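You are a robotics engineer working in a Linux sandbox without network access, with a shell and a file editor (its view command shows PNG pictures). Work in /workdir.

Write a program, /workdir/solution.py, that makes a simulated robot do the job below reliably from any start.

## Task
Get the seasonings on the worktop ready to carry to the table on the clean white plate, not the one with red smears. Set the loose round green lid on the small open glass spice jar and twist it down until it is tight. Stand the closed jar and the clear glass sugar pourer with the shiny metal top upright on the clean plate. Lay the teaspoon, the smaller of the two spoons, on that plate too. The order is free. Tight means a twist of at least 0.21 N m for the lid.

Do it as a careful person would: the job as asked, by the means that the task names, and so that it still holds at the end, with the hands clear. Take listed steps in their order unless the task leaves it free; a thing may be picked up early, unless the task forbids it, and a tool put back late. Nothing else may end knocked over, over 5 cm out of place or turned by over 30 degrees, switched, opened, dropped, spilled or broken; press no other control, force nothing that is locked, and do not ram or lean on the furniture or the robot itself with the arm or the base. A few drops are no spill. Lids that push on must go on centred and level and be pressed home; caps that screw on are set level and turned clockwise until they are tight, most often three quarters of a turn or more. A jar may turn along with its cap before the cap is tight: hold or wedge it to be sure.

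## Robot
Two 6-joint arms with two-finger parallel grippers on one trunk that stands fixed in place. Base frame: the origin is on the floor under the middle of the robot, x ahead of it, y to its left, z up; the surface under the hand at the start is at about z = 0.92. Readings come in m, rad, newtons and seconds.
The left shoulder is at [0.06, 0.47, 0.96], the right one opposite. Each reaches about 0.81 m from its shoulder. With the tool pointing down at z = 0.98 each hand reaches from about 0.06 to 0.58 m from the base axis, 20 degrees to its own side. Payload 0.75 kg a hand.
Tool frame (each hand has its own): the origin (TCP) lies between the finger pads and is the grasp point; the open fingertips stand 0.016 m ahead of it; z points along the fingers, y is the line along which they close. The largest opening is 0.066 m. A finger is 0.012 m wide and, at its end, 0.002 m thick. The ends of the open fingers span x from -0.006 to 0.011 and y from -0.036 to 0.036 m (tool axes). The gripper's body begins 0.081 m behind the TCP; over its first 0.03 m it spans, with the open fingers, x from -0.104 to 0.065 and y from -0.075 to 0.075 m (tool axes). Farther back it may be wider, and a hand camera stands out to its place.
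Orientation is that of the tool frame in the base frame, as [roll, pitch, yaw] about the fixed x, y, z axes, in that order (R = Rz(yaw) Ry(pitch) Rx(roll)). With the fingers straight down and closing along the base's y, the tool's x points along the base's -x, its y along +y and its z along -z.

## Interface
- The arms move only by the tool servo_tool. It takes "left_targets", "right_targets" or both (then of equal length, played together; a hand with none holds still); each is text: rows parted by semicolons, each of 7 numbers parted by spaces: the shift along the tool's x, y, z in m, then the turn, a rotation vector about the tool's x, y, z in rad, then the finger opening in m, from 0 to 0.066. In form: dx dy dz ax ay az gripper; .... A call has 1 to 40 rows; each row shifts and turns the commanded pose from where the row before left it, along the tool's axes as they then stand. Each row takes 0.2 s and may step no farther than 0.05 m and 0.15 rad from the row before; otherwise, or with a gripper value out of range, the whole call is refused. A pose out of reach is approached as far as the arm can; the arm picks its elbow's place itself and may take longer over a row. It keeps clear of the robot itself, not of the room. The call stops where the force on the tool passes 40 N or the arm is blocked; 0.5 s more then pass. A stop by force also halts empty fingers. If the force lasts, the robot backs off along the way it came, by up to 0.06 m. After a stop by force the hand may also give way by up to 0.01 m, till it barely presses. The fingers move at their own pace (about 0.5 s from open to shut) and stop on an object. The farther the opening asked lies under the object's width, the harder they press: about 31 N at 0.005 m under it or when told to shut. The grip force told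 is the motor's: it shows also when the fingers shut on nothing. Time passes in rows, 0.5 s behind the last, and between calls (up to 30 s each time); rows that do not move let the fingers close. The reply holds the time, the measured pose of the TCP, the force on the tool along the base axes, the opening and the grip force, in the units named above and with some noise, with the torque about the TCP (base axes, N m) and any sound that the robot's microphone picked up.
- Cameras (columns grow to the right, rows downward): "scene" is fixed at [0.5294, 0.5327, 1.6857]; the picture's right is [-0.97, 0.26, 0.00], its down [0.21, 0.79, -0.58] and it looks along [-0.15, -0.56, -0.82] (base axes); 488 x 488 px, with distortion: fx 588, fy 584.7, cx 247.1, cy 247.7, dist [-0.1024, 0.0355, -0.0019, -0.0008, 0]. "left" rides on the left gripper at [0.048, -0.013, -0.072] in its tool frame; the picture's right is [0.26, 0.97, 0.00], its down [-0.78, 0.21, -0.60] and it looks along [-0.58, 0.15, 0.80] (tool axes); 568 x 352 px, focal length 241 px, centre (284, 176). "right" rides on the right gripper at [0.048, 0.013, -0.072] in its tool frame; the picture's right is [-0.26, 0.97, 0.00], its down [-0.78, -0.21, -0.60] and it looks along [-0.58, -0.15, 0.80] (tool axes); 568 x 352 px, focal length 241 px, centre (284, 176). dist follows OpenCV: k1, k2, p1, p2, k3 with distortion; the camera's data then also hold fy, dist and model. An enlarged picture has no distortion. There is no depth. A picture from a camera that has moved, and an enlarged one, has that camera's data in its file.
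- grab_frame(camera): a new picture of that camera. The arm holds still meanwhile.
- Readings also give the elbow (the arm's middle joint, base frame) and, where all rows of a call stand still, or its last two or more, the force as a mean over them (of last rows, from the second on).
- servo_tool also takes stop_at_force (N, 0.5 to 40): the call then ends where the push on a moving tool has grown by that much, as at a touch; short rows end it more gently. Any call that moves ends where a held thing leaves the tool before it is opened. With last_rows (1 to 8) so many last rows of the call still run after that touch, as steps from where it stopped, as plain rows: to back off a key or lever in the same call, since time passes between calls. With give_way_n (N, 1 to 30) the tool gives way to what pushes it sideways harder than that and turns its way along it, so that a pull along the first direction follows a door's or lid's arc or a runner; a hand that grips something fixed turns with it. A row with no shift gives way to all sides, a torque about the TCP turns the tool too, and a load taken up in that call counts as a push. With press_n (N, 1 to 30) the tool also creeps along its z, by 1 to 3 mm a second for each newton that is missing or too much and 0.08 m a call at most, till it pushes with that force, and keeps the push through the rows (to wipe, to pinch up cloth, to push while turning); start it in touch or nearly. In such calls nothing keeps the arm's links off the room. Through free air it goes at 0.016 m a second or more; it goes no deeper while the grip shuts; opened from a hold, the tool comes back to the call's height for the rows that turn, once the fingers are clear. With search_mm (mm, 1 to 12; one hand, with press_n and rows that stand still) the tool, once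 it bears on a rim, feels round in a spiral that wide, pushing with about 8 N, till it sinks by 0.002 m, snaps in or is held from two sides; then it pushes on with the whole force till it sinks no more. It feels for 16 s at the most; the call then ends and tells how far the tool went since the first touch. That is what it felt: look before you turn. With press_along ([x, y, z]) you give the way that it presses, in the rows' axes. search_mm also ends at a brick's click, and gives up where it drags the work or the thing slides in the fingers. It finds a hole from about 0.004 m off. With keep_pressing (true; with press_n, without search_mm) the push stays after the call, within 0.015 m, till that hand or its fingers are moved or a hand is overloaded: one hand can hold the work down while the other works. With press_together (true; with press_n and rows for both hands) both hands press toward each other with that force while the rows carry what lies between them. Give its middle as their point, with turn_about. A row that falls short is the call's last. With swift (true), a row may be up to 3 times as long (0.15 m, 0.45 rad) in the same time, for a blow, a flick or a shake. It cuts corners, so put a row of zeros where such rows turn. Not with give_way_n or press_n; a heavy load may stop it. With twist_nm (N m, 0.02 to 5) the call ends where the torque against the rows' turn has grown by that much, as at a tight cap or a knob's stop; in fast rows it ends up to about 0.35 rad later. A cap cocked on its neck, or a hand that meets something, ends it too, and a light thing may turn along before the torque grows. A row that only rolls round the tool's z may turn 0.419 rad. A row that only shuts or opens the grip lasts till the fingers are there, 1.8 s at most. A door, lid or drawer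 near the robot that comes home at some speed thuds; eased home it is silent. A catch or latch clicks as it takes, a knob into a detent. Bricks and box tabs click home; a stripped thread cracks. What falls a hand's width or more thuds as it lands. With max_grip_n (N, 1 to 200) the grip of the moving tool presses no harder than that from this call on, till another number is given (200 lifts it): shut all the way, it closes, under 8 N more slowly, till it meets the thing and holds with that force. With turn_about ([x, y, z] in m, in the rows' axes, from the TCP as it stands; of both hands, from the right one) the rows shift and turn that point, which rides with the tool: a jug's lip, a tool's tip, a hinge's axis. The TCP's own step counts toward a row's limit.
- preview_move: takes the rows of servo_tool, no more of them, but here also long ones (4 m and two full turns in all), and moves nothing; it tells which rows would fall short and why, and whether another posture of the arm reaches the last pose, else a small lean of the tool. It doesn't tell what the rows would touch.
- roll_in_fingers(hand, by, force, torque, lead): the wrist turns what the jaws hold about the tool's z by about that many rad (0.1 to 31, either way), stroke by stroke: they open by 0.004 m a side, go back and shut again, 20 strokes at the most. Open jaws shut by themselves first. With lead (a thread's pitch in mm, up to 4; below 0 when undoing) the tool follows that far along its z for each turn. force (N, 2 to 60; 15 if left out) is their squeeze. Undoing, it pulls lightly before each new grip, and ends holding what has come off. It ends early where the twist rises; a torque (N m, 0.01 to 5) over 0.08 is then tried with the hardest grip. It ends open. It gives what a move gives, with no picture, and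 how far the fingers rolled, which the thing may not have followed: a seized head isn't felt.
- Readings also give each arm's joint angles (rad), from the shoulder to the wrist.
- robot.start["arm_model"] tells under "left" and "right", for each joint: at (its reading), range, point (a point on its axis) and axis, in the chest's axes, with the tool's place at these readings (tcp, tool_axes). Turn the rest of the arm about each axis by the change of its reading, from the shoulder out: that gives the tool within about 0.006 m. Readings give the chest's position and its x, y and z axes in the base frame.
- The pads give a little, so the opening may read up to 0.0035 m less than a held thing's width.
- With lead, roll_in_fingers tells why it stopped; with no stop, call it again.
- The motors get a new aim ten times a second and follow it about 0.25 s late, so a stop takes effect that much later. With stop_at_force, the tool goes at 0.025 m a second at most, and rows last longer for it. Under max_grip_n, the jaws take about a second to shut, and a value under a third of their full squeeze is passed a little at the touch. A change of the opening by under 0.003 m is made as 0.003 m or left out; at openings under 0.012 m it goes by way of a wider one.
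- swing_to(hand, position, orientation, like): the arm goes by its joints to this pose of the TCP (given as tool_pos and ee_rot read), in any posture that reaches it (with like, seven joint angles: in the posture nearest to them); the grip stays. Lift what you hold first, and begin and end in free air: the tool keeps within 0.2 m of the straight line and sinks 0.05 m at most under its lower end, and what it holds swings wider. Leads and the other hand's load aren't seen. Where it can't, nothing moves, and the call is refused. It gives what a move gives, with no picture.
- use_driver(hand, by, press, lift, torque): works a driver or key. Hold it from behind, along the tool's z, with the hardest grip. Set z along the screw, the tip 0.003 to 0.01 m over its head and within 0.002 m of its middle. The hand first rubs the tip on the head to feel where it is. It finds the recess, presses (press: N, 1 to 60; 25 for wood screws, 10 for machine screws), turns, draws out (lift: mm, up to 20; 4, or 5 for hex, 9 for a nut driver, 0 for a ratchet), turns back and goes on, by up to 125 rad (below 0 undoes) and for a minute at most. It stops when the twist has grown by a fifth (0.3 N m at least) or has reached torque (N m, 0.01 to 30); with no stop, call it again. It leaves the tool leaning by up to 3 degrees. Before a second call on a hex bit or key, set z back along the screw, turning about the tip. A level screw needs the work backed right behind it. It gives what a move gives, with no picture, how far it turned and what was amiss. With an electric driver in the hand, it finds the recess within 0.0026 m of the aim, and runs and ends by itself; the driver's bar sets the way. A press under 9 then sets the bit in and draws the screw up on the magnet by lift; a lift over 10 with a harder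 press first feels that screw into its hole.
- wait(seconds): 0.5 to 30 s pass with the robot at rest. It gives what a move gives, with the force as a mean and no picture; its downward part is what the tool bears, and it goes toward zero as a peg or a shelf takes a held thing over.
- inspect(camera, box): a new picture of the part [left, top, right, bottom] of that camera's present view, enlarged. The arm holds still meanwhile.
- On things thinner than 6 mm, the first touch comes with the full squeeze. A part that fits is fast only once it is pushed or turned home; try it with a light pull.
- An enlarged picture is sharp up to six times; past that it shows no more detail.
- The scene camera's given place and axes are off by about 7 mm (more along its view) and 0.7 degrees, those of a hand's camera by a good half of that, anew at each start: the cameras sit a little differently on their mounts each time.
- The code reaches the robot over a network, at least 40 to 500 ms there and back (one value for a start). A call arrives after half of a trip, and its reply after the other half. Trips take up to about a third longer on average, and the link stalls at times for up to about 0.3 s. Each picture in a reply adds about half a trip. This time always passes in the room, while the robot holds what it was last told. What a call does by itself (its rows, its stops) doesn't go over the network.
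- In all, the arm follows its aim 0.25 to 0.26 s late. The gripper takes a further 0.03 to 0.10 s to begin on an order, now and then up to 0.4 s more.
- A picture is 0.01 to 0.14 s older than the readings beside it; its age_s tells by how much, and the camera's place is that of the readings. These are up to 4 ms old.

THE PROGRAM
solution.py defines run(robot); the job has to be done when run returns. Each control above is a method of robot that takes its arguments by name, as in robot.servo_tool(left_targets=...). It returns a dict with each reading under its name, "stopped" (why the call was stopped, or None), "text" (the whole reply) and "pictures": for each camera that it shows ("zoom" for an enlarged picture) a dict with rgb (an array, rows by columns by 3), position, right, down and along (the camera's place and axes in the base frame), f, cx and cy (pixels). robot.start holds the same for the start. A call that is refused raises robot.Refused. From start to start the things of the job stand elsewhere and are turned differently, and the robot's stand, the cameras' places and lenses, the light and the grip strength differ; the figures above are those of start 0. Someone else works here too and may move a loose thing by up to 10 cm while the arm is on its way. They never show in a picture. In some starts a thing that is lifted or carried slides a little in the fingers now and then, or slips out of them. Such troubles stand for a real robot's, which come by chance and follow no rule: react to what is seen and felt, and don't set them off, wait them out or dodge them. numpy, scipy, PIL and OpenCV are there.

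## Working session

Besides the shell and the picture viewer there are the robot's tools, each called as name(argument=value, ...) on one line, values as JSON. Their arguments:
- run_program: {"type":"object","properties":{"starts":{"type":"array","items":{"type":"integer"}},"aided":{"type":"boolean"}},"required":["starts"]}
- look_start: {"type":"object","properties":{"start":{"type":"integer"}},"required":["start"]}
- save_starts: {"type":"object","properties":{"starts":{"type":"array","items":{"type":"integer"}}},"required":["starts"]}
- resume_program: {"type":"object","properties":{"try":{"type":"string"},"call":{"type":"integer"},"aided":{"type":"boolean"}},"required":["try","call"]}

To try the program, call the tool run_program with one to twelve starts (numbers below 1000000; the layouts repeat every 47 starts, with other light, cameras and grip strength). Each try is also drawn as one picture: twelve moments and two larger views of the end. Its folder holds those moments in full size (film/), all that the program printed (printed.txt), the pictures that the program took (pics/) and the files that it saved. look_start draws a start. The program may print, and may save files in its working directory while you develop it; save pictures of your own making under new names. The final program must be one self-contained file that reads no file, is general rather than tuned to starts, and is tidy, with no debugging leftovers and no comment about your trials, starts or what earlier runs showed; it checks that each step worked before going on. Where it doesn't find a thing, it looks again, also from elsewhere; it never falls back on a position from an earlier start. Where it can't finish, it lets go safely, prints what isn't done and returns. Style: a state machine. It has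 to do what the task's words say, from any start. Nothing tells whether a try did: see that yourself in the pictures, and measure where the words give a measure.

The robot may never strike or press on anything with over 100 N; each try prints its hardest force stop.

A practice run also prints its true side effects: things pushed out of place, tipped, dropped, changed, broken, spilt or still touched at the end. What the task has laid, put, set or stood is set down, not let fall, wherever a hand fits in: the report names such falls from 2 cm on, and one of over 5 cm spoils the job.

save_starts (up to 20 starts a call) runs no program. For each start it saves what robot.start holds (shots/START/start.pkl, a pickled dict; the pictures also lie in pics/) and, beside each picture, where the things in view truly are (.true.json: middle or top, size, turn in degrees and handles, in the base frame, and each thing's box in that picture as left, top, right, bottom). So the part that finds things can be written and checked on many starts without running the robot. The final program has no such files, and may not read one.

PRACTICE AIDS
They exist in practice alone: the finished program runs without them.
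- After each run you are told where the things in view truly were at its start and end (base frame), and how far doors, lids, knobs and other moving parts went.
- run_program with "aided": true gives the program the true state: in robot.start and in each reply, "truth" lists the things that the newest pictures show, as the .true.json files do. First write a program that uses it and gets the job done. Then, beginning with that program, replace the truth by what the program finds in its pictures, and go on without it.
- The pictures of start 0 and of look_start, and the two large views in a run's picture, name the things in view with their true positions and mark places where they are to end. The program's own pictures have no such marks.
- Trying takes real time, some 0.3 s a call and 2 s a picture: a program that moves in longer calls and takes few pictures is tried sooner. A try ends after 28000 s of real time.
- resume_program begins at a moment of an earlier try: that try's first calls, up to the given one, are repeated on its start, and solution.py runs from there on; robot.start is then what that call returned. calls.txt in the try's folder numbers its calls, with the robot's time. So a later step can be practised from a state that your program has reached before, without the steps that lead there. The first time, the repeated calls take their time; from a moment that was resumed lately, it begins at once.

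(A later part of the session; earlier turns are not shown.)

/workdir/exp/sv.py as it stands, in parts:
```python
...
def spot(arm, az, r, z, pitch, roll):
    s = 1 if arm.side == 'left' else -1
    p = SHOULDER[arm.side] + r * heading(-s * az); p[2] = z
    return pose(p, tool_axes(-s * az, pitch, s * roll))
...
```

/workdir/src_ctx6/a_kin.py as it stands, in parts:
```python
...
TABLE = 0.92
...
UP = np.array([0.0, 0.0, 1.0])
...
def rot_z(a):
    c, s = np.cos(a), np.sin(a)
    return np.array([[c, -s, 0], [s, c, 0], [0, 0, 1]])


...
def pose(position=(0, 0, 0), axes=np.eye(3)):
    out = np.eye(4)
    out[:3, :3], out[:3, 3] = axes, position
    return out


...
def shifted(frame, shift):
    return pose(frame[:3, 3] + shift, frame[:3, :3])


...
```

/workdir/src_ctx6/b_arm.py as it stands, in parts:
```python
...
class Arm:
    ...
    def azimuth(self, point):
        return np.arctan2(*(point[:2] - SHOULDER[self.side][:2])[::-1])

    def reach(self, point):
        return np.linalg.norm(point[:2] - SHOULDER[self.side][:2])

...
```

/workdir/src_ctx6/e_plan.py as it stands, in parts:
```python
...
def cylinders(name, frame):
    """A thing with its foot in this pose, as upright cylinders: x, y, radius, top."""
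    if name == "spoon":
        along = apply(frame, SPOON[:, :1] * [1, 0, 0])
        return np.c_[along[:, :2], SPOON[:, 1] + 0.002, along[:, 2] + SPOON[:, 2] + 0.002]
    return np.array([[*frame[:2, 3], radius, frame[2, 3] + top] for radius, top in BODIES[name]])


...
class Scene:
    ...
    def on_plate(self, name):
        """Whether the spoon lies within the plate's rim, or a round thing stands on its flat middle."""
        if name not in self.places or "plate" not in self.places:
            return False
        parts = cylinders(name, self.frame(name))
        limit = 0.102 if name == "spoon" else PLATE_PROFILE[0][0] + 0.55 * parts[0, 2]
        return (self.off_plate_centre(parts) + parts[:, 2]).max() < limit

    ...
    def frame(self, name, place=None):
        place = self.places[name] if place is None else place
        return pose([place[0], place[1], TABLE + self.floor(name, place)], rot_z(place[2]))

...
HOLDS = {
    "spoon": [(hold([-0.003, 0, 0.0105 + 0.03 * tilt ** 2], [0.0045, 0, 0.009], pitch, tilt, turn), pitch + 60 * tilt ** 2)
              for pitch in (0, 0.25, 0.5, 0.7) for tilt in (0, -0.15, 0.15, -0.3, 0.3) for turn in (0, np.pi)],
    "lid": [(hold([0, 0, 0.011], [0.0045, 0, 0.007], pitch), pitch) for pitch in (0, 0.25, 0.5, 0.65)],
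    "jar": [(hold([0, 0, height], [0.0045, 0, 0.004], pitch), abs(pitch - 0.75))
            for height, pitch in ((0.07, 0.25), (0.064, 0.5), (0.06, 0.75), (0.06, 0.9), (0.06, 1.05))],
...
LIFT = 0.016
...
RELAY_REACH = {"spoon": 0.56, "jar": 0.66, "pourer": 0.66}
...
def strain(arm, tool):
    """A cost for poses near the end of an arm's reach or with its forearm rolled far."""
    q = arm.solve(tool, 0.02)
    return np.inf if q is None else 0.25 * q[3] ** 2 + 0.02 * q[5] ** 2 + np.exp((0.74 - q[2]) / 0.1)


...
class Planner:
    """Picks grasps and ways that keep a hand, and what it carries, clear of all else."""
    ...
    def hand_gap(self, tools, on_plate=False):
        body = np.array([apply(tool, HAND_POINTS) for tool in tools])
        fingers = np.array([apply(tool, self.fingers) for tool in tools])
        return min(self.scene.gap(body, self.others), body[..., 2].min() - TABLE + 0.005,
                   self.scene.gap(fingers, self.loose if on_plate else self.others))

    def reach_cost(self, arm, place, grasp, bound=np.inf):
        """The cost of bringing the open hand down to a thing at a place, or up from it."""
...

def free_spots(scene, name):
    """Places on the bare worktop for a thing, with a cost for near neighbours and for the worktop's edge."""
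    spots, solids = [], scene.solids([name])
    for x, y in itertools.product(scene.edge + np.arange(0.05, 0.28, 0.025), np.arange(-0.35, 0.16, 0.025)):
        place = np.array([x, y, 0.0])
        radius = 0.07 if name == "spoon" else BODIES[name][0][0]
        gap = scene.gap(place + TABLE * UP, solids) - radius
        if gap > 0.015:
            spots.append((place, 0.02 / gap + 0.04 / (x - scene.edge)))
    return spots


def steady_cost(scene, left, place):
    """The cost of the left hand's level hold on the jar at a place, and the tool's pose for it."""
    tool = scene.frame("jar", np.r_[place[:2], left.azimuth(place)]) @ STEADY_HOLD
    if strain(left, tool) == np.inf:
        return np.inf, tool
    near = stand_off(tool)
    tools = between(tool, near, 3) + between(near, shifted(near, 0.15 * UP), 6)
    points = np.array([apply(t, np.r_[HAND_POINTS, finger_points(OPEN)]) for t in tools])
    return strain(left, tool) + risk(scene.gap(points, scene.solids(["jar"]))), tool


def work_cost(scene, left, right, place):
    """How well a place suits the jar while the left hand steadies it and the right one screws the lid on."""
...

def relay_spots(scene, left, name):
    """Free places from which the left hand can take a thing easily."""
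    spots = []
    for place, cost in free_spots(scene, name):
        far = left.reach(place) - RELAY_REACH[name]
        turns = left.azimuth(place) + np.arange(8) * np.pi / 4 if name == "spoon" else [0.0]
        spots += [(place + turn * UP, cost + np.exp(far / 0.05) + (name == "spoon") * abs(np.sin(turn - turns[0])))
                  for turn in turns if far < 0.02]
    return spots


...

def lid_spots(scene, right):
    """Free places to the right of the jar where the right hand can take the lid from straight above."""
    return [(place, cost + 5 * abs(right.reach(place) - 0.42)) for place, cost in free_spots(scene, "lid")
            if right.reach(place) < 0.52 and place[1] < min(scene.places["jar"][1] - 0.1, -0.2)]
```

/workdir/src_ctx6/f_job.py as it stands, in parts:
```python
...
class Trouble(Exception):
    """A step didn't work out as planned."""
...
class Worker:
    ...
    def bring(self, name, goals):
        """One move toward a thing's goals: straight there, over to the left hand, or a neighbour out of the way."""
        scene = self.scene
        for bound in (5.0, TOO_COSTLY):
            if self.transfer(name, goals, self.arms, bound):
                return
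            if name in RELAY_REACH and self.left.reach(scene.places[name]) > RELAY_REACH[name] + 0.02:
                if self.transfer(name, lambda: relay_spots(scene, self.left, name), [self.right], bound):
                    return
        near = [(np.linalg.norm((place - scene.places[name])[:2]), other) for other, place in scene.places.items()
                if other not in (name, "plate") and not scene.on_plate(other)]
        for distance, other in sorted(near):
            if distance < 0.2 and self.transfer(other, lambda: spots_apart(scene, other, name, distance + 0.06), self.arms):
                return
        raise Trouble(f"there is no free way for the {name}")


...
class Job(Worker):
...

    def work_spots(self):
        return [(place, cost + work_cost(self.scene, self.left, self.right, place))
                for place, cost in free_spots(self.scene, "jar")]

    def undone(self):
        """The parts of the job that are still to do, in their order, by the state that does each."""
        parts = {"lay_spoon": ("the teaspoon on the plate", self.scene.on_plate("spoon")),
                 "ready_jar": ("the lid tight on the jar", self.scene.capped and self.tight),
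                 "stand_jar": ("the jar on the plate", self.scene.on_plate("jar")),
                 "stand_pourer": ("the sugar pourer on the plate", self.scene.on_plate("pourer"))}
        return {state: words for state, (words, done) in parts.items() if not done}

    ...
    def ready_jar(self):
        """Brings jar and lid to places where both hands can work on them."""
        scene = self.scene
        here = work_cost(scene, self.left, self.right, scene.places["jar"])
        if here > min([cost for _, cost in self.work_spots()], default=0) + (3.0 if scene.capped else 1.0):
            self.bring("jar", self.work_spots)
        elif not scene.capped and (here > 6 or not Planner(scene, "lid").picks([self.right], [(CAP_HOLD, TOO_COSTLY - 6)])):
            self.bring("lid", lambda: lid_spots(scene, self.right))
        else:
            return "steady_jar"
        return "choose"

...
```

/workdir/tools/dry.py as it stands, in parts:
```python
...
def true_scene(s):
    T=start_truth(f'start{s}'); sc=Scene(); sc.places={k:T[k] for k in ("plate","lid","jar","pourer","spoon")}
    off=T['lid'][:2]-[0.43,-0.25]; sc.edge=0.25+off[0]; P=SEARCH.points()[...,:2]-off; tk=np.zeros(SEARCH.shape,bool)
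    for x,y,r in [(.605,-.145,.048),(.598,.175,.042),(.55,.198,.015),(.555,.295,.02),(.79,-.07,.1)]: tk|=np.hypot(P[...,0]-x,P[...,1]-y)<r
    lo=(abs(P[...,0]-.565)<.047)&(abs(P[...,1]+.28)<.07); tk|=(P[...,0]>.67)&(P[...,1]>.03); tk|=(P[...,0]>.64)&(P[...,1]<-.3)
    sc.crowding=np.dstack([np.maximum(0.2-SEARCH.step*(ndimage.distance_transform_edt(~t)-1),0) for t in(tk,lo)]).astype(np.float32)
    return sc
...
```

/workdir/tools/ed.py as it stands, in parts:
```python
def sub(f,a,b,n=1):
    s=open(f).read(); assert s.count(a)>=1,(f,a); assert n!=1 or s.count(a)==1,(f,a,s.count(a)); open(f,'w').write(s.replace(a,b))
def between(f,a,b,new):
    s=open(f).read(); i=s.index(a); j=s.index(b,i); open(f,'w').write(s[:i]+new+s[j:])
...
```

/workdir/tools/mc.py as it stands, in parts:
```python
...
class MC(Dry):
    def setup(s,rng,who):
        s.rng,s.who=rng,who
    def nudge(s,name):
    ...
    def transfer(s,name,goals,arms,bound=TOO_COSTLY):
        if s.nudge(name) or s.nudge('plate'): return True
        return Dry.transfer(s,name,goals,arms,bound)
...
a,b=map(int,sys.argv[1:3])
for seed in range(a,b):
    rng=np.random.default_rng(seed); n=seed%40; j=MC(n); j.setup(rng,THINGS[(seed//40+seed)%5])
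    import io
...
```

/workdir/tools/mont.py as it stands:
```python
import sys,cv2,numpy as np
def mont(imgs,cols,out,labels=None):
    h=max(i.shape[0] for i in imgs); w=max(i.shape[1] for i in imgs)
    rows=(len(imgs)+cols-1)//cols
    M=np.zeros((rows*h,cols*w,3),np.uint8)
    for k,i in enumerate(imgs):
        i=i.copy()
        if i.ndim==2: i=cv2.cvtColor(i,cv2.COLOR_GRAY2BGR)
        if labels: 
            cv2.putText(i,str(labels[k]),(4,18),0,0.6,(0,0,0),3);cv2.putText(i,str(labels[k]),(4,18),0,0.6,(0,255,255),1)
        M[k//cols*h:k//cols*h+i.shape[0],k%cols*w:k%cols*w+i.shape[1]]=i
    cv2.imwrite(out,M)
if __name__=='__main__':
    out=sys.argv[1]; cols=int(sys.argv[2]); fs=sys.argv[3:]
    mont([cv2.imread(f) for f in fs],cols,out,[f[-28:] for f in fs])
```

```bash
cd /workdir && sed -i 's/j.setup(rng,THINGS\[(seed\/\/40+seed)%5\])/j.setup(rng,sys.argv[3] if len(sys.argv)>3 else THINGS[(seed\/\/40+seed)%5])/' tools/mc.py && export OMP_NUM_THREADS=1 OPENBLAS_NUM_THREADS=1; (timeout 570 python3 tools/mc.py 1000 1120 spoon > /tmp/mc0.txt 2>&1 &) ; timeout 570 python3 tools/mc.py 1120 1240 spoon > /tmp/mc1.txt 2>&1; wc -l /tmp/mc?.txt; grep -h FAIL /tmp/mc?.txt | cut -c1-330; grep -h 'X(' /tmp/mc?.txt | grep -v FAIL | cut -c1-260 | head -50
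```

```text
  119 /tmp/mc0.txt
  120 /tmp/mc1.txt
  239 total
1007 7 FAIL NUDGE spoon->(0.534 -0.047) | spoon:X(0s) | spoon:X(0s) | spoon:X(0s) | spoon:X(0s) | pou:r 1.6 p0.8 (0.475 -0.350) 0s | spoon:X(0s) | spoon:X(0s) | spoon:X(0s) | spoon:X(0s) | jar:r 1.9 p0.8 (0.425 -0.225) 0s | spoon:X(0s) | spoon:X(0s) | spoon:X(0s) | spoon:X(0s) In lay_spoon: there is no free way for the spoon. No
1083 3 FAIL NUDGE spoon->(0.493 -0.140) | spoon:X(0s) | spoon:X(0s) | spoon:X(0s) | spoon:X(0s) | jar:r 1.8 p0.8 (0.525 -0.350) 1s | spoon:X(0s) | spoon:X(0s) | spoon:X(0s) | spoon:X(0s) | lid:r 2.7 p0.3 (0.425 -0.325) 1s | spoon:X(0s) | spoon:X(0s) | spoon:X(0s) | spoon:X(0s) | lid:X(0s) In lay_spoon: there is no free way for t
1163 3 FAIL NUDGE spoon->(0.448 -0.174) | spoon:X(0s) | spoon:X(0s) | spoon:X(0s) | spoon:X(0s) | lid:r 1.9 p0.0 (0.525 -0.350) 0s | spoon:X(0s) | spoon:X(0s) | spoon:X(0s) | spoon:X(0s) | jar:r 1.8 p0.9 (0.600 -0.050) 0s | spoon:X(0s) | spoon:X(0s) | spoon:X(0s) | spoon:X(0s) | lid:X(0s) | jar:r 3.0 p1.0 (0.575 0.050) 0s | spoo
1003 3 ok NUDGE spoon->(0.421 -0.043) | spo:l 3.4 p0.7 (-0.046 -0.009) 0s | jar:r 2.2 p0.8 (0.400 -0.125) 0s | cap 1.1 0.1 | jar:l 2.2 p0.9 (-0.010 0.037) 0s | pourer:X(0s) | pourer:X(0s) | pou:l 5.3 p1.1 (0.022 -0.022) 0s | OK 
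1004 4 ok NUDGE spoon->(0.421 -0.157) | spoon:X(0s) | spoon:X(0s) | spoon:X(0s) | spoon:X(0s) | pou:r 1.9 p0.8 (0.475 0.000) 0s | spo:r 3.0 p0.7 (-0.047 0.000) 0s | jar:r 1.6 p0.8 (0.375 -0.150) 1s | cap 0.4 0.0 | jar:l 2.4 p0.9 (0.010 0.037) 1s | pou:l 2.0 p0
1006 6 ok NUDGE spoon->(0.364 -0.103) | spoon:X(0s) | spo:r 2.3 p0.0 (0.300 -0.025) 0s | spo:l 0.7 p0.3 (-0.046 -0.009) 0s | jar:r 1.1 p0.8 (0.375 -0.125) 0s | cap 0.4 0.0 | jar:l 2.2 p0.9 (0.000 0.039) 1s | pou:l 2.1 p1.0 (0.015 -0.027) 1s | OK 
1008 8 ok NUDGE spoon->(0.561 -0.019) | spoon:X(0s) | spoon:X(0s) | spo:l 20.9 p0.8 (-0.047 0.000) 0s | jar:r 1.4 p0.8 (0.400 -0.125) 0s | cap 0.7 0.1 | jar:l 2.4 p0.9 (0.000 0.039) 1s | pou:l 3.0 p1.1 (0.015 -0.027) 1s | OK 
1013 13 ok NUDGE spoon->(0.391 -0.094) | spoon:X(0s) | spo:r 2.9 p0.3 (0.300 -0.025) 0s | spo:l 0.9 p0.3 (-0.046 -0.009) 0s | jar:r 1.4 p0.8 (0.350 -0.150) 1s | cap 0.4 0.0 | jar:l 2.1 p0.9 (0.000 0.039) 1s | pou:r 2.6 p1.1 (0.008 -0.030) 1s | OK 
1016 16 ok NUDGE spoon->(0.400 -0.068) | spoon:X(0s) | spo:r 2.0 p0.3 (0.325 0.000) 0s | spo:l 1.0 p0.3 (-0.046 -0.009) 0s | jar:r 1.3 p0.8 (0.375 -0.125) 1s | cap 0.4 0.0 | jar:l 2.2 p0.9 (0.000 0.038) 1s | pou:l 2.7 p1.1 (0.008 -0.030) 1s | OK 
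1022 22 ok NUDGE spoon->(0.344 -0.094) | spoon:X(0s) | spo:r 2.3 p0.5 (0.300 0.025) 0s | spo:l 0.6 p0.0 (-0.046 -0.009) 0s | jar:r 1.0 p0.8 (0.375 -0.125) 0s | cap 0.4 0.0 | jar:l 2.2 p0.9 (0.000 0.038) 1s | pou:l 1.8 p0.8 (0.015 -0.027) 2s | OK 
1023 23 ok NUDGE spoon->(0.397 -0.148) | spoon:X(0s) | spo:r 2.4 p0.0 (0.300 -0.025) 0s | spo:l 1.0 p0.3 (-0.046 -0.009) 0s | jar:r 1.4 p0.8 (0.375 -0.125) 1s | cap 0.4 0.0 | jar:l 2.1 p0.9 (0.000 0.039) 1s | pou:l 2.2 p1.0 (0.015 -0.027) 2s | OK 
1024 24 ok NUDGE spoon->(0.396 -0.179) | spoon:X(0s) | spoon:X(0s) | spoon:X(0s) | spo:r 8.3 p0.2 (0.325 -0.025) 0s | spo:l 1.0 p0.3 (-0.046 -0.009) 0s | jar:r 1.3 p0.8 (0.350 -0.100) 1s | cap 0.5 0.0 | jar:l 2.1 p0.8 (0.000 0.039) 1s | pou:l 3.2 p1.1 (0.015 -
1025 25 ok NUDGE spoon->(0.482 -0.101) | spoon:X(0s) | spoon:X(0s) | spoon:X(0s) | spo:r 7.8 p0.2 (0.300 -0.025) 0s | spo:l 1.0 p0.3 (-0.046 -0.009) 0s | jar:r 1.1 p0.8 (0.350 -0.150) 1s | cap 0.4 0.0 | jar:l 2.3 p0.9 (0.000 0.039) 1s | pou:l 1.8 p0.8 (0.015 -
1026 26 ok NUDGE spoon->(0.319 -0.068) | spo:l 1.9 p0.5 (-0.046 0.009) 0s | jar:r 1.5 p0.8 (0.375 -0.125) 1s | cap 0.4 0.0 | jar:l 2.5 p0.9 (0.010 0.037) 1s | pourer:X(0s) | pourer:X(0s) | pou:r 5.3 p1.1 (0.000 -0.031) 0s | OK 
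1029 29 ok NUDGE spoon->(0.470 -0.062) | spoon:X(0s) | spoon:X(0s) | spoon:X(0s) | spoon:X(0s) | jar:r 1.5 p0.8 (0.450 -0.350) 1s | spo:l 4.7 p0.7 (-0.046 -0.009) 0s | jar:r 1.6 p0.8 (0.400 -0.125) 1s | cap 0.7 0.1 | jar:l 2.4 p0.9 (0.000 0.039) 1s | pou:l 3.3
1030 30 ok NUDGE spoon->(0.396 -0.148) | spoon:X(0s) | spo:r 2.3 p0.0 (0.300 -0.025) 0s | spo:l 0.7 p0.3 (-0.046 -0.009) 0s | jar:r 2.3 p0.8 (0.375 -0.125) 3s | cap 0.5 0.0 | jar:l 2.3 p0.9 (0.000 0.039) 1s | pou:l 1.9 p0.8 (0.015 -0.027) 1s | OK 
1033 33 ok NUDGE spoon->(0.458 -0.058) | spoon:X(0s) | spoon:X(0s) | spoon:X(0s) | spo:r 9.5 p0.8 (0.325 0.025) 0s | spo:l 0.6 p0.0 (-0.046 -0.009) 0s | jar:r 1.1 p0.8 (0.375 -0.125) 1s | cap 0.4 0.0 | jar:l 2.2 p0.9 (0.000 0.038) 1s | pou:l 4.7 p1.1 (0.008 -0
1034 34 ok NUDGE spoon->(0.437 -0.053) | spoon:X(0s) | spoon:X(0s) | spo:l 8.2 p0.7 (-0.046 -0.009) 1s | jar:r 1.5 p0.8 (0.400 -0.125) 0s | cap 0.7 0.1 | jar:l 2.2 p0.9 (-0.010 0.037) 1s | pourer:X(0s) | pourer:X(0s) | pou:l 8.9 p1.1 (0.022 -0.022) 0s | OK 
1036 36 ok NUDGE spoon->(0.339 -0.191) | spoon:X(0s) | spo:r 2.3 p0.0 (0.300 -0.025) 0s | spo:l 0.7 p0.3 (-0.046 -0.009) 0s | jar:r 1.0 p0.8 (0.375 -0.125) 0s | cap 0.4 0.0 | jar:l 2.1 p0.9 (0.000 0.039) 1s | pou:l 2.1 p0.8 (0.015 -0.027) 1s | OK 
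1046 6 ok NUDGE spoon->(0.441 -0.075) | spoon:X(0s) | spo:r 3.5 p0.7 (0.300 0.000) 0s | spo:l 0.7 p0.3 (-0.046 -0.009) 0s | jar:r 1.1 p0.8 (0.375 -0.125) 0s | cap 0.4 0.0 | jar:l 2.2 p0.9 (0.000 0.039) 1s | pou:l 2.1 p1.0 (0.015 -0.027) 1s | OK 
1047 7 ok NUDGE spoon->(0.567 0.035) | spoon:X(0s) | spoon:X(0s) | spo:l 11.8 p0.6 (-0.046 -0.009) 0s | jar:r 2.1 p0.8 (0.400 -0.125) 0s | cap 1.1 0.1 | jar:l 2.1 p0.9 (0.000 0.039) 1s | pou:r 4.0 p1.1 (0.008 -0.030) 1s | OK 
1048 8 ok NUDGE spoon->(0.543 -0.022) | spoon:X(0s) | spoon:X(0s) | spo:l 20.0 p0.8 (-0.047 0.000) 0s | jar:r 1.4 p0.8 (0.400 -0.125) 0s | cap 0.7 0.1 | jar:l 2.4 p0.9 (0.000 0.039) 1s | pou:l 3.0 p1.1 (0.015 -0.027) 1s | OK 
1053 13 ok NUDGE spoon->(0.359 -0.177) | spoon:X(0s) | spo:r 2.5 p0.0 (0.300 -0.025) 0s | spo:l 0.7 p0.3 (-0.046 -0.009) 0s | jar:r 1.4 p0.8 (0.350 -0.150) 1s | cap 0.4 0.0 | jar:l 2.1 p0.9 (0.000 0.039) 1s | pou:r 2.6 p1.1 (0.008 -0.030) 1s | OK 
1054 14 ok NUDGE spoon->(0.421 -0.071) | spoon:X(0s) | spoon:X(0s) | spo:l 6.2 p0.7 (-0.046 -0.009) 0s | jar:r 1.0 p0.8 (0.375 -0.125) 0s | cap 0.4 0.0 | jar:l 2.1 p0.9 (-0.010 0.037) 1s | pou:l 3.0 p1.1 (0.022 -0.022) 1s | OK 
1056 16 ok NUDGE spoon->(0.396 -0.022) | spoon:X(0s) | spo:r 2.0 p0.3 (0.325 0.000) 0s | spo:l 1.0 p0.3 (-0.046 -0.009) 0s | jar:r 1.3 p0.8 (0.375 -0.125) 0s | cap 0.4 0.0 | jar:l 2.2 p0.9 (0.000 0.038) 1s | pou:l 2.7 p1.1 (0.008 -0.030) 1s | OK 
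1057 17 ok NUDGE spoon->(0.364 -0.172) | spoon:X(0s) | spo:r 2.3 p0.0 (0.300 -0.025) 0s | spo:l 1.0 p0.3 (-0.046 -0.009) 0s | jar:r 1.1 p0.8 (0.375 -0.125) 0s | cap 0.4 0.0 | jar:l 2.2 p0.9 (0.000 0.039) 1s | pou:r 2.8 p1.1 (0.008 -0.030) 1s | OK 
1059 19 ok NUDGE spoon->(0.336 -0.194) | spoon:X(0s) | spo:r 4.5 p0.3 (0.300 -0.050) 0s | spo:l 2.7 p0.3 (-0.046 -0.009) 0s | jar:r 1.6 p0.8 (0.325 -0.150) 1s | cap 0.6 0.0 | jar:l 2.4 p0.9 (0.000 0.039) 1s | pou:l 1.8 p0.8 (0.015 -0.027) 1s | OK 
1063 23 ok NUDGE spoon->(0.410 -0.104) | spoon:X(0s) | spo:r 2.4 p0.0 (0.300 -0.025) 0s | spo:l 1.0 p0.3 (-0.046 -0.009) 0s | jar:r 1.4 p0.8 (0.375 -0.125) 1s | cap 0.4 0.0 | jar:l 2.1 p0.9 (0.000 0.039) 1s | pou:l 2.2 p1.0 (0.015 -0.027) 2s | OK 
1064 24 ok NUDGE spoon->(0.354 -0.087) | spoon:X(0s) | spo:r 2.4 p0.3 (0.325 -0.025) 0s | spo:l 1.0 p0.3 (-0.046 -0.009) 0s | jar:r 1.3 p0.8 (0.350 -0.100) 1s | cap 0.5 0.0 | jar:l 2.1 p0.8 (0.000 0.039) 1s | pou:l 3.2 p1.1 (0.015 -0.027) 1s | OK 
1066 26 ok NUDGE spoon->(0.344 -0.089) | spo:l 2.7 p0.5 (-0.046 0.009) 1s | jar:r 1.5 p0.8 (0.375 -0.125) 1s | cap 0.4 0.0 | jar:l 2.5 p0.9 (0.010 0.037) 1s | pourer:X(0s) | pourer:X(0s) | pou:r 5.3 p1.1 (0.000 -0.031) 0s | OK 
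1070 30 ok NUDGE spoon->(0.387 -0.127) | spoon:X(0s) | spo:r 2.3 p0.0 (0.300 -0.025) 0s | spo:l 0.7 p0.3 (-0.046 -0.009) 0s | jar:r 2.3 p0.8 (0.375 -0.125) 3s | cap 0.5 0.0 | jar:l 2.3 p0.9 (0.000 0.039) 1s | pou:l 1.9 p0.8 (0.015 -0.027) 1s | OK 
1073 33 ok NUDGE spoon->(0.433 -0.029) | spoon:X(0s) | spo:r 2.7 p0.7 (0.325 0.025) 0s | spo:l 0.6 p0.0 (-0.046 -0.009) 0s | jar:r 1.1 p0.8 (0.375 -0.125) 1s | cap 0.4 0.0 | jar:l 2.2 p0.9 (0.000 0.038) 1s | pou:l 4.7 p1.1 (0.008 -0.030) 0s | OK 
1074 34 ok NUDGE spoon->(0.312 -0.181) | spoon:X(1s) | spoon:X(0s) | spo:r 6.2 p0.7 (-0.047 0.000) 1s | jar:r 1.5 p0.8 (0.400 -0.125) 0s | cap 0.7 0.1 | jar:l 2.3 p0.9 (0.000 0.039) 1s | pourer:X(0s) | pourer:X(0s) | pou:l 8.8 p1.1 (0.015 -0.027) 0s | OK 
1076 36 ok NUDGE spoon->(0.312 -0.222) | spoon:X(0s) | spo:r 2.3 p0.0 (0.300 -0.025) 0s | spo:l 0.7 p0.3 (-0.046 -0.009) 0s | jar:r 1.0 p0.8 (0.375 -0.125) 0s | cap 0.4 0.0 | jar:l 2.1 p0.9 (0.000 0.039) 1s | pou:l 2.1 p0.8 (0.015 -0.027) 1s | OK 
1077 37 ok NUDGE spoon->(0.541 0.009) | spoon:X(0s) | spoon:X(0s) | spo:l 14.7 p0.8 (-0.047 0.000) 0s | jar:r 1.5 p0.8 (0.400 -0.125) 0s | cap 0.7 0.1 | jar:l 2.4 p0.9 (0.000 0.038) 1s | pou:l 2.3 p1.1 (0.015 -0.027) 1s | OK 
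1084 4 ok NUDGE spoon->(0.476 -0.164) | spoon:X(0s) | spoon:X(0s) | spoon:X(0s) | spoon:X(0s) | jar:r 2.4 p0.8 (0.325 -0.350) 1s | spoon:X(0s) | spoon:X(0s) | spoon:X(0s) | spo:r 11.4 p0.3 (0.300 -0.050) 0s | spo:l 1.0 p0.3 (-0.046 -0.009) 0s | jar:r 1.6 p0.8 
1087 7 ok NUDGE spoon->(0.555 0.017) | spoon:X(0s) | spoon:X(0s) | spo:l 9.7 p0.8 (-0.046 0.009) 0s | jar:r 2.1 p0.8 (0.400 -0.125) 0s | cap 1.1 0.1 | jar:l 2.3 p0.9 (0.010 0.037) 1s | pou:r 4.0 p1.1 (0.008 -0.030) 1s | OK 
1088 8 ok NUDGE spoon->(0.567 -0.009) | spoon:X(0s) | spoon:X(0s) | spoon:X(0s) | spo:r 16.9 p0.8 (0.350 0.025) 0s | spo:l 0.9 p0.3 (-0.046 -0.009) 0s | jar:r 1.4 p0.8 (0.400 -0.125) 0s | cap 0.7 0.1 | jar:l 2.3 p0.9 (0.000 0.039) 0s | pou:l 2.6 p1.1 (0.008 -0
1093 13 ok NUDGE spoon->(0.362 -0.118) | spoon:X(0s) | spo:r 2.6 p0.0 (0.300 -0.025) 0s | spo:l 0.7 p0.3 (-0.046 -0.009) 0s | jar:r 1.4 p0.8 (0.350 -0.150) 1s | cap 0.4 0.0 | jar:l 2.1 p0.9 (0.000 0.039) 1s | pou:r 2.6 p1.1 (0.008 -0.030) 1s | OK 
1095 15 ok NUDGE spoon->(0.382 -0.049) | spoon:X(0s) | spo:r 2.4 p0.3 (0.325 -0.025) 0s | spo:l 1.0 p0.3 (-0.046 -0.009) 0s | jar:r 1.1 p0.8 (0.375 -0.125) 0s | cap 0.4 0.0 | jar:l 2.2 p0.9 (0.000 0.039) 1s | pou:l 3.1 p1.1 (0.015 -0.027) 1s | OK 
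1096 16 ok NUDGE spoon->(0.431 -0.097) | spoon:X(0s) | spo:r 2.9 p0.5 (0.325 0.025) 0s | spo:l 0.7 p0.0 (-0.046 -0.009) 0s | jar:r 1.3 p0.8 (0.375 -0.125) 0s | cap 0.4 0.0 | jar:l 2.2 p0.9 (0.000 0.038) 1s | pou:l 2.7 p1.1 (0.008 -0.030) 1s | OK 
1097 17 ok NUDGE spoon->(0.347 -0.142) | spoon:X(1s) | spo:r 2.2 p0.0 (0.300 -0.025) 0s | spo:l 0.7 p0.3 (-0.046 -0.009) 0s | jar:r 1.1 p0.8 (0.375 -0.125) 0s | cap 0.4 0.0 | jar:l 2.2 p0.9 (0.000 0.039) 1s | pou:r 2.8 p1.1 (0.008 -0.030) 1s | OK 
1099 19 ok NUDGE spoon->(0.339 -0.207) | spoon:X(0s) | spo:r 4.6 p0.3 (0.300 -0.050) 0s | spo:l 2.7 p0.3 (-0.046 -0.009) 0s | jar:r 1.6 p0.8 (0.325 -0.150) 0s | cap 0.6 0.0 | jar:l 2.4 p0.9 (0.000 0.039) 1s | pou:l 1.8 p0.8 (0.015 -0.027) 1s | OK 
1103 23 ok NUDGE spoon->(0.359 -0.206) | spoon:X(0s) | spo:r 2.3 p0.0 (0.300 -0.025) 0s | spo:l 1.0 p0.3 (-0.046 -0.009) 0s | jar:r 1.4 p0.8 (0.375 -0.125) 1s | cap 0.4 0.0 | jar:l 2.1 p0.9 (0.000 0.039) 1s | pou:l 2.2 p1.0 (0.015 -0.027) 2s | OK 
1104 24 ok NUDGE spoon->(0.371 -0.121) | spoon:X(0s) | spo:r 2.5 p0.3 (0.325 -0.025) 0s | spo:l 1.0 p0.3 (-0.046 -0.009) 0s | jar:r 1.3 p0.8 (0.350 -0.100) 1s | cap 0.5 0.0 | jar:l 2.1 p0.8 (0.000 0.039) 1s | pou:l 3.2 p1.1 (0.015 -0.027) 0s | OK 
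1105 25 ok NUDGE spoon->(0.329 -0.148) | spoon:X(0s) | spo:r 2.4 p0.0 (0.300 -0.025) 0s | spo:l 1.0 p0.3 (-0.046 -0.009) 0s | jar:r 1.1 p0.8 (0.350 -0.150) 0s | cap 0.4 0.0 | jar:l 2.3 p0.9 (0.000 0.039) 1s | pou:l 1.8 p0.8 (0.015 -0.027) 1s | OK 
1106 26 ok NUDGE spoon->(0.438 -0.014) | spo:l 2.0 p0.5 (-0.046 0.009) 0s | jar:r 1.5 p0.8 (0.375 -0.125) 1s | cap 0.4 0.0 | jar:l 2.5 p0.9 (0.010 0.037) 1s | pourer:X(0s) | pourer:X(0s) | pou:r 5.3 p1.1 (0.000 -0.031) 0s | OK 
1110 30 ok NUDGE spoon->(0.343 -0.216) | spoon:X(0s) | spo:r 2.3 p0.0 (0.300 -0.025) 0s | spo:l 0.7 p0.3 (-0.046 -0.009) 0s | jar:r 2.3 p0.8 (0.375 -0.125) 2s | cap 0.5 0.0 | jar:l 2.3 p0.9 (0.000 0.039) 1s | pou:l 1.9 p0.8 (0.015 -0.027) 1s | OK 
1113 33 ok NUDGE spoon->(0.461 -0.009) | spoon:X(0s) | spoon:X(0s) | spo:l 8.2 p0.6 (-0.046 -0.009) 0s | jar:r 1.1 p0.8 (0.375 -0.125) 0s | cap 0.4 0.0 | jar:l 2.2 p0.9 (0.000 0.038) 1s | pou:l 4.7 p1.1 (0.008 -0.030) 0s | OK 
1114 34 ok NUDGE spoon->(0.357 -0.095) | spo:l 2.6 p0.5 (-0.047 0.000) 0s | jar:r 1.5 p0.8 (0.400 -0.125) 0s | cap 0.7 0.1 | jar:l 2.4 p0.9 (0.010 0.037) 1s | pourer:X(0s) | pourer:X(0s) | pou:l 8.6 p1.1 (0.008 -0.030) 0s | OK 
1116 36 ok NUDGE spoon->(0.333 -0.236) | spoon:X(0s) | spo:r 2.3 p0.0 (0.300 -0.025) 0s | spo:l 0.7 p0.3 (-0.046 -0.009) 0s | jar:r 1.0 p0.8 (0.375 -0.125) 0s | cap 0.4 0.0 | jar:l 2.1 p0.9 (0.000 0.039) 1s | pou:l 2.1 p0.8 (0.015 -0.027) 1s | OK 
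1117 37 ok NUDGE spoon->(0.483 -0.084) | spoon:X(0s) | spoon:X(0s) | spoon:X(0s) | spo:r 10.3 p0.7 (0.350 0.025) 1s | spo:l 1.0 p0.3 (-0.046 -0.009) 0s | jar:r 1.5 p0.8 (0.400 -0.125) 0s | cap 0.7 0.1 | jar:l 2.3 p0.9 (0.000 0.038) 0s | pou:l 2.3 p1.1 (0.015 -
1121 1 ok NUDGE spoon->(0.424 -0.094) | spoon:X(0s) | spo:r 2.6 p0.5 (0.325 0.000) 0s | spo:l 0.7 p0.3 (-0.046 -0.009) 0s | jar:r 1.1 p0.8 (0.375 -0.125) 0s | cap 0.4 0.0 | jar:l 2.2 p0.9 (0.000 0.039) 1s | pou:l 2.7 p1.0 (0.015 -0.027) 1s | OK 
```

```bash
cd /workdir && cat tools/lib.py | head -40 && cat tools/ed.py && cat > /tmp/why.py <<'E'
exec(open('/workdir/tools/mc.py').read().split("a,b=map")[0])
import matplotlib
E
python3 -c "import matplotlib; print(matplotlib.__version__)"; python3 - <<'E'
exec(open('/workdir/tools/dry.py').read().split("if __name__")[0])
np.set_printoptions(precision=3,suppress=True)
for n in (3,7,15,20,34):
    sc=true_scene(n); print(n,{k:v.round(3).tolist() for k,v in sc.places.items()},sc.edge)
E
```

```text
import sys,glob,pickle,time,os
sys.path.insert(0,'/workdir/tools')
for f in sorted(glob.glob('/workdir/src/*.py')): exec(compile(open(f).read(),f,'exec'))
from mont import mont
from types import SimpleNamespace as NS
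np.set_printoptions(suppress=True,linewidth=220,precision=2)
def bgr(i): return np.ascontiguousarray(i[...,::-1])
def load_log(d):
    """-> start, list of (name, kwargs, reply) with pictures decoded"""
    L=pickle.load(open(d+'/log.pkl','rb'))
    for n,k,r in L:
        for p in (r.get('pictures') or {}).values() if isinstance(r,dict) else ():
            if 'png' in p: p['rgb']=cv2.imdecode(p.pop('png'),1)
    return L[0][2],L[1:]
def load_views(d):
    st,L=load_log(d); rb=NS(start=st); arms={h:Arm(rb,h) for h in SHOULDER}; V=[]
    for i,(n,k,r) in enumerate(L):
        if n in('grab_frame','inspect'):
            if k['camera'] in arms:
                a=arms[k['camera']]; v=View(a,list(r['pictures'].values())[0],a.finger_hulls()); v.truth=r.get('truth'); v.call=i; V.append(v)
        elif isinstance(r,dict) and 'left_tool_pos' in r:
            for a in arms.values(): a.note(r)
    return arms,V,L
def old_views(d):
    L=pickle.load(open(d+'/log.pkl','rb')); rb=NS(start=L[0][1]); arms={h:Arm(rb,h) for h in SHOULDER}; V=[]
    for t,r,e in L:
        if t=='pic': a=arms[e[0]]; a.note(e[2]); V.append(View(a,r['pictures'][e[0]],a.finger_hulls()))
    return arms,V,None
def cal_views(d,n=18):
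    """calibrated views of a run (cached)"""
    old='006_' in d; arms,V,L=(old_views if old else load_views)(d); S=V if old else V[:n]
    if not os.path.exists(d+'/cal.pkl'):
        tips={a:find_fingertips([v for v in S if v.owner is a]) for a in arms.values()}
        sh=calibrate(S,tips); pickle.dump(({h:a.errors for h,a in arms.items()},[v.slack for v in S],sh[0] if isinstance(sh,tuple) else sh),open(d+'/cal.pkl','wb'))
    E,K,sh=pickle.load(open(d+'/cal.pkl','rb'))
    for h in arms: arms[h].errors=E[h]
    for v,k in zip(S,K): v.slack=k
    for v in V: v.update()
    return arms,V,L
NAMES={'lid':'lid','jar':'spice jar','pourer':'sugar pourer','spoon':'teaspoon','plate':'side plate'}
def sub(f,a,b,n=1):
    s=open(f).read(); assert s.count(a)>=1,(f,a); assert n!=1 or s.count(a)==1,(f,a,s.count(a)); open(f,'w').write(s.replace(a,b))
def between(f,a,b,new):
    s=open(f).read(); i=s.index(a); j=s.index(b,i); open(f,'w').write(s[:i]+new+s[j:])
A,B,C,D,P,F=['/workdir/src/'+n+'.py' for n in('a_kin','b_arm','c_cal','d_find','e_plan','f_job')]
3 {'plate': [0.456, 0.172, -0.209], 'lid': [0.53, -0.25, -1.571], 'jar': [0.563, -0.106, 0.559], 'pourer': [0.66, 0.057, -0.157], 'spoon': [0.434, -0.101, -0.087]} 0.35000000000000003
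7 {'plate': [0.446, 0.161, -3.124], 'lid': [0.53, -0.25, -1.571], 'jar': [0.456, -0.128, 0.401], 'pourer': [0.573, -0.119, 0.122], 'spoon': [0.489, -0.018, -3.002]} 0.35000000000000003
15 {'plate': [0.354, 0.19, -1.466], 'lid': [0.43, -0.25, -1.571], 'jar': [0.492, -0.049, 0.14], 'pourer': [0.593, 0.014, 1.466], 'spoon': [0.302, -0.032, -2.566]} 0.25
20 {'plate': [0.352, 0.113, 2.845], 'lid': [0.43, -0.35, -1.571], 'jar': [0.487, -0.188, 2.304], 'pourer': [0.505, -0.08, 0.017], 'spoon': [0.334, -0.193, 0.367]} 0.25
34 {'plate': [0.397, 0.146, -0.052], 'lid': [0.48, -0.2, -1.571], 'jar': [0.508, -0.074, 2.164], 'pourer': [0.633, 0.01, -2.566], 'spoon': [0.395, -0.142, -1.414]} 0.3Traceback (most recent call last):
  File "<string>", line 1, in <module>
    import matplotlib; print(matplotlib.__version__)
    ^^^^^^^^^^^^^^^^^
ModuleNotFoundError: No module named 'matplotlib'
```

```bash
cd /workdir && cat > /tmp/why.py <<'E'
exec(open('/workdir/tools/mc.py').read().split("a,b=map")[0])
np.set_printoptions(precision=3,suppress=True)
for seed in (43,1007,1083,1163,1008):
    rng=np.random.default_rng(seed); j=MC(seed%40); j.setup(rng,'spoon'); j.nudge('spoon'); sc=j.scene
    print(seed,sc.places['spoon'])
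    for drop in ((),('jar',),('jar','pourer','lid')):
        s2=copy.deepcopy(sc)
        for d in drop: del s2.places[d]
        pl=Planner(s2,'spoon'); o=[]
        for arm in j.arms:
            for k,(g,e) in enumerate(HOLDS['spoon']):
                tool=s2.frame('spoon')@g; st=max(strain(arm,tool),strain(arm,shifted(tool,LIFT*UP)))
                if st<30: o.append((pl.reach_cost(arm,sc.places['spoon'],g)+e,arm.side[0],k,round(st,1),round(e,1),round(1e3*pl.hand_gap([tool]))))
        print('  drop',drop,[(round(float(a[0]),1),a[1],a[2],float(a[3]),a[4],a[5]) for a in sorted(o)[:7]])
E
python3 /tmp/why.py
```

```text
43 [ 0.501 -0.072  0.305]
  drop () [(0.6, 'r', 20, 0.0, 0.5, 31), (0.8, 'r', 30, 0.1, 0.7, 27), (1.2, 'r', 10, 0.7, 0.2, 15), (1.9, 'r', 24, 0.0, 1.8, 24), (1.9, 'r', 22, 0.1, 1.8, 35), (2.2, 'r', 34, 0.1, 2.0, 22), (2.3, 'r', 32, 0.1, 2.0, 22)]
  drop ('jar',) [(0.5, 'r', 20, 0.0, 0.5, 45), (0.8, 'r', 30, 0.1, 0.7, 27), (0.9, 'r', 10, 0.7, 0.2, 65), (1.8, 'r', 14, 0.2, 1.6, 60), (1.9, 'r', 24, 0.0, 1.8, 40), (1.9, 'r', 22, 0.1, 1.8, 40), (2.2, 'r', 34, 0.1, 2.0, 22)]
  drop ('jar', 'pourer', 'lid') [(0.5, 'r', 20, 0.0, 0.5, 45), (0.8, 'r', 30, 0.1, 0.7, 27), (0.9, 'r', 10, 0.7, 0.2, 65), (1.8, 'r', 14, 0.2, 1.6, 60), (1.9, 'r', 24, 0.0, 1.8, 40), (1.9, 'r', 22, 0.1, 1.8, 40), (2.2, 'r', 34, 0.1, 2.0, 22)]
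1007 [ 0.534 -0.047 -2.859]
  drop () [(7.9, 'r', 25, 3.2, 1.8, 5), (inf, 'r', 17, 11.9, 5.6, 0), (inf, 'r', 21, 0.6, 0.5, 0), (inf, 'r', 23, 0.2, 1.8, 0), (inf, 'r', 27, 0.1, 5.9, 0), (inf, 'r', 31, 0.1, 0.7, 0), (inf, 'r', 33, 0.1, 2.0, 0)]
  drop ('jar',) [(3.3, 'r', 35, 0.2, 2.0, 10), (3.4, 'r', 31, 0.1, 0.7, 5), (4.6, 'r', 33, 0.1, 2.0, 5), (6.6, 'r', 39, 0.3, 6.1, 19), (7.9, 'r', 25, 3.2, 1.8, 5), (inf, 'r', 17, 11.9, 5.6, 0), (inf, 'r', 21, 0.6, 0.5, 0)]
  drop ('jar', 'pourer', 'lid') [(0.8, 'r', 31, 0.1, 0.7, 27), (1.1, 'r', 21, 0.6, 0.5, 45), (2.0, 'r', 23, 0.2, 1.8, 40), (2.2, 'r', 33, 0.1, 2.0, 22), (2.3, 'r', 35, 0.2, 2.0, 22), (5.0, 'r', 25, 3.2, 1.8, 40), (6.0, 'r', 27, 0.1, 5.9, 36)]
1083 [ 0.493 -0.14  -0.532]
  drop () [(0.6, 'r', 20, 0.1, 0.5, 35), (0.8, 'r', 10, 0.1, 0.2, 15), (0.9, 'r', 30, 0.2, 0.7, 27), (2.0, 'r', 24, 0.1, 1.8, 35), (2.1, 'r', 14, 0.1, 1.6, 14), (2.2, 'r', 22, 0.3, 1.8, 23), (2.3, 'r', 34, 0.2, 2.0, 22)]
  drop ('jar',) [(0.4, 'r', 10, 0.1, 0.2, 65), (0.5, 'r', 1, 0.5, 0, 67), (0.6, 'r', 0, 0.6, 0, 58), (0.6, 'r', 20, 0.1, 0.5, 45), (0.9, 'r', 30, 0.2, 0.7, 27), (1.4, 'r', 4, 0.1, 1.3, 68), (1.5, 'r', 5, 0.1, 1.3, 59)]
  drop ('jar', 'pourer', 'lid') [(0.4, 'r', 10, 0.1, 0.2, 65), (0.5, 'r', 1, 0.5, 0, 83), (0.6, 'r', 0, 0.6, 0, 58), (0.6, 'r', 20, 0.1, 0.5, 45), (0.9, 'r', 30, 0.2, 0.7, 27), (1.4, 'r', 4, 0.1, 1.3, 68), (1.5, 'r', 5, 0.1, 1.3, 77)]
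1163 [ 0.448 -0.174  0.198]
  drop () [(0.1, 'r', 1, 0.1, 0, 46), (0.3, 'r', 10, 0.0, 0.2, 39), (0.5, 'r', 20, 0.0, 0.5, 45), (0.6, 'r', 11, 0.3, 0.2, 24), (0.9, 'r', 30, 0.2, 0.7, 27), (1.5, 'r', 3, 0.2, 1.3, 46), (1.5, 'r', 5, 0.2, 1.3, 49)]
  drop ('jar',) [(0.0, 'r', 0, 0.0, 0, 67), (0.1, 'r', 1, 0.1, 0, 63), (0.3, 'r', 10, 0.0, 0.2, 65), (0.5, 'r', 11, 0.3, 0.2, 54), (0.5, 'r', 20, 0.0, 0.5, 45), (0.9, 'r', 30, 0.2, 0.7, 27), (1.4, 'r', 4, 0.0, 1.3, 62)]
  drop ('jar', 'pourer', 'lid') [(0.0, 'r', 0, 0.0, 0, 83), (0.1, 'r', 1, 0.1, 0, 83), (0.3, 'r', 10, 0.0, 0.2, 65), (0.5, 'r', 11, 0.3, 0.2, 65), (0.5, 'r', 20, 0.0, 0.5, 45), (0.9, 'r', 30, 0.2, 0.7, 27), (1.4, 'r', 4, 0.0, 1.3, 77)]
1008 [ 0.561 -0.019 -3.163]
  drop () [(10.6, 'l', 39, 4.3, 6.1, 19), (inf, 'r', 27, 3.7, 5.9, 0), (inf, 'r', 33, 1.7, 2.0, 0), (inf, 'r', 37, 0.3, 6.1, 0)]
  drop ('jar',) [(3.8, 'r', 33, 1.7, 2.0, 22), (6.6, 'r', 37, 0.3, 6.1, 19), (9.6, 'r', 27, 3.7, 5.9, 26), (10.6, 'l', 39, 4.3, 6.1, 19)]
  drop ('jar', 'pourer', 'lid') [(3.8, 'r', 33, 1.7, 2.0, 22), (6.6, 'r', 37, 0.3, 6.1, 19), (9.6, 'r', 27, 3.7, 5.9, 26), (10.6, 'l', 39, 4.3, 6.1, 19)]
```

```bash
cd /workdir && cat > /tmp/e1.py <<'E'
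exec(open('/workdir/tools/ed.py').read())
between(P,'def free_spots(scene, name):','def steady_cost(','''def free_spots(scene, name):
    """Places on the bare worktop for a thing, with a cost for near neighbours and for the worktop's edge."""
    spots, solids = [], scene.solids([name])
    turns = np.arange(12) * np.pi / 6 if name == "spoon" else [0.0]
    for x, y, turn in itertools.product(scene.edge + np.arange(0.05, 0.28, 0.025), np.arange(-0.35, 0.16, 0.025), turns):
        parts = cylinders(name, pose([x, y, TABLE], rot_z(turn)))
        gap = scene.gap(np.insert(parts[:, :2], 2, TABLE, 1), solids) - parts[:, 2].max()
        if gap > 0.015 and parts[:, 0].min() > scene.edge + 0.005:
            spots.append((np.array([x, y, turn]), 0.02 / gap + 0.04 / (x - scene.edge)))
    return spots


''')
between(P,'def relay_spots(scene, left, name):','def lid_spots(','''def work_spots(scene, left, right):
    return [(place, cost + work_cost(scene, left, right, place)) for place, cost in free_spots(scene, "jar")]


def relay_spots(scene, left, name):
    """Free places from which the left hand can take a thing more easily than from where it is."""
    def effort(place):
        askew = abs(np.sin(place[2] - left.azimuth(place))) if name == "spoon" else 0.0
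        return np.exp((left.reach(place) - RELAY_REACH[name]) / 0.05) * (1 + askew) + askew

    limit = min(effort(scene.places[name]) - 1, 8)
    return [(place, cost + effort(place)) for place, cost in free_spots(scene, name) if effort(place) < limit]


def spots_apart(scene, left, right, name, neighbour, least):
    """Free places for a thing at least so far from its neighbour, with a cost if they hinder the closing of the jar."""
    later, spots = copy.deepcopy(scene), []
    del later.places[name], later.places[neighbour]
    bench = min(work_spots(later, left, right), key=lambda spot: spot[1])[0]
    for place, cost in free_spots(scene, name):
        distance = np.linalg.norm((place - scene.places[neighbour])[:2])
        if distance > least:
            later.places[name] = place
            hindrance = min(work_cost(later, left, right, place), 2) if name == "jar" else work_cost(later, left, right, bench)
            spots.append((place, cost + 0.2 / distance + (0 if scene.capped else min(hindrance, 10))))
    return spots


''')
between(F,'''            if name in RELAY_REACH and self.left.reach''','''        raise Trouble(f"there is no free way''','''            if name in RELAY_REACH and self.transfer(name, lambda: relay_spots(scene, self.left, name), [self.right], bound):
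                return
        near = [(np.linalg.norm((place - scene.places[name])[:2]), other) for other, place in scene.places.items()
                if other not in (name, "plate") and not scene.on_plate(other)]
        for distance, other in sorted(near):
            if distance < 0.25 and self.transfer(
                    other, lambda: spots_apart(scene, *self.arms, other, name, distance + 0.06), self.arms):
                return
''')
between(F,'    def work_spots(self):','    def undone(self):','')
sub(F,'''        here = work_cost(scene, self.left, self.right, scene.places["jar"])
        if here > min([cost for _, cost in self.work_spots()], default=0) + (3.0 if scene.capped else 1.0):
            self.bring("jar", self.work_spots)
''','''        here = work_cost(scene, *self.arms, scene.places["jar"])
        if here > min([cost for _, cost in work_spots(scene, *self.arms)], default=0) + (3.0 if scene.capped else 1.0):
            self.bring("jar", lambda: work_spots(scene, *self.arms))
''')
E
python3 /tmp/e1.py && cat > /tmp/mcs.sh <<'E'
#!/bin/bash
# mcs.sh who seeds...
cd /workdir; export OMP_NUM_THREADS=1 OPENBLAS_NUM_THREADS=1; w=$1; shift
for s in "$@"; do python3 tools/mc.py $s $((s+1)) $w | sed -E 's/ [a-z]+:X\([0-9]+s\) \|/ X/g; s/ [0-9]+s \|/ |/g' | cut -c1-420; done
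E
chmod +x /tmp/mcs.sh; (/tmp/mcs.sh "" 43 55 60 154 163 > /tmp/o1.txt &); /tmp/mcs.sh spoon 1007 1083 1163 1008 1048 1088; sleep 5; cat /tmp/o1.txt
```

```text
1007 7 ok NUDGE spoon->(0.534 -0.047) | X X X spo:r 24.0 p0.5 (0.425 0.000) | X X spo:l 6.5 p0.3 (-0.046 -0.009) | jar:r 2.1 p0.8 (0.400 -0.125) | cap 1.1 0.1 | jar:l 2.1 p0.9 (0.000 0.039) | pou:r 4.0 p1.1 (0.008 -0.030) | OK 
1083 3 ok NUDGE spoon->(0.493 -0.140) | X X X spo:r 5.1 p0.5 (0.400 -0.025) | spo:l 1.1 p0.5 (-0.046 -0.009) | jar:r 2.2 p0.8 (0.400 -0.125) | cap 1.1 0.1 | jar:l 2.3 p0.9 (0.000 0.039) | X X pou:l 5.2 p1.1 (0.008 -0.030) | OK 
1163 3 ok NUDGE spoon->(0.448 -0.174) | X spo:r 4.8 p0.5 (0.400 -0.025) | spo:l 1.1 p0.5 (-0.046 -0.009) | jar:r 2.2 p0.8 (0.400 -0.125) | cap 1.1 0.1 | jar:l 2.3 p0.9 (0.000 0.039) | X X pou:l 5.2 p1.1 (0.008 -0.030) | OK 
1008 8 ok NUDGE spoon->(0.561 -0.019) | X X spo:l 20.9 p0.8 (-0.047 0.000) | jar:r 1.4 p0.8 (0.400 -0.125) | cap 0.7 0.1 | jar:l 2.4 p0.9 (0.000 0.039) | pou:l 3.0 p1.1 (0.015 -0.027) | OK 
1048 8 ok NUDGE spoon->(0.543 -0.022) | X X spo:l 20.0 p0.8 (-0.047 0.000) | jar:r 1.4 p0.8 (0.400 -0.125) | cap 0.7 0.1 | jar:l 2.4 p0.9 (0.000 0.039) | pou:l 3.0 p1.1 (0.015 -0.027) | OK 
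1088 8 ok NUDGE spoon->(0.567 -0.009) | X X X spo:r 16.6 p0.8 (0.350 0.050) | spo:l 0.6 p0.0 (-0.046 -0.009) | jar:r 1.4 p0.8 (0.400 -0.125) | cap 0.7 0.1 | jar:l 2.3 p0.9 (0.000 0.039) | pou:l 2.6 p1.1 (0.008 -0.030) | OK 
43 3 ok NUDGE spoon->(0.501 -0.072) | X X X spo:r 5.2 p0.5 (0.400 -0.025) | spo:l 1.1 p0.5 (-0.046 -0.009) | jar:r 2.2 p0.8 (0.400 -0.125) | cap 1.1 0.1 | jar:l 2.3 p0.9 (0.000 0.039) | X X pou:l 5.2 p1.1 (0.008 -0.030) | OK 
55 15 ok spo:l 2.1 p0.2 (-0.046 -0.009) | NUDGE jar->(0.582 -0.066) | X X X X pou:l 2.8 p1.1 (0.500 0.075) | X X X X pou:r 2.5 p1.1 (0.375 -0.350) | X X jar:l 9.3 p1.0 (0.375 -0.125) | cap 0.4 0.4 | jar:l 2.0 p0.9 (0.000 0.039) | pou:r 2.8 p1.1 (0.008 -0.030) | OK 
60 20 ok spo:r 2.0 p0.5 (-0.047 0.000) | NUDGE jar->(0.552 -0.175) | X X X X pou:r 2.5 p0.8 (0.325 -0.275) | jar:r 2.7 p0.8 (0.375 -0.150) | cap 0.7 0.0 | jar:l 2.2 p0.9 (0.010 0.037) | pou:r 2.2 p0.8 (0.008 -0.030) | OK 
154 34 FAIL X spo:r 3.6 p0.3 (0.350 -0.025) | spo:l 1.0 p0.3 (-0.046 -0.009) | jar:r 1.5 p0.8 (0.400 -0.125) | cap 0.7 0.1 | jar:l 2.3 p0.9 (0.000 0.039) | NUDGE pourer->(0.693 0.014) | X X X pourer:X(0s) In stand_pourer: there is no free way for the pourer. Not done: the sugar pourer on the plate. 
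```

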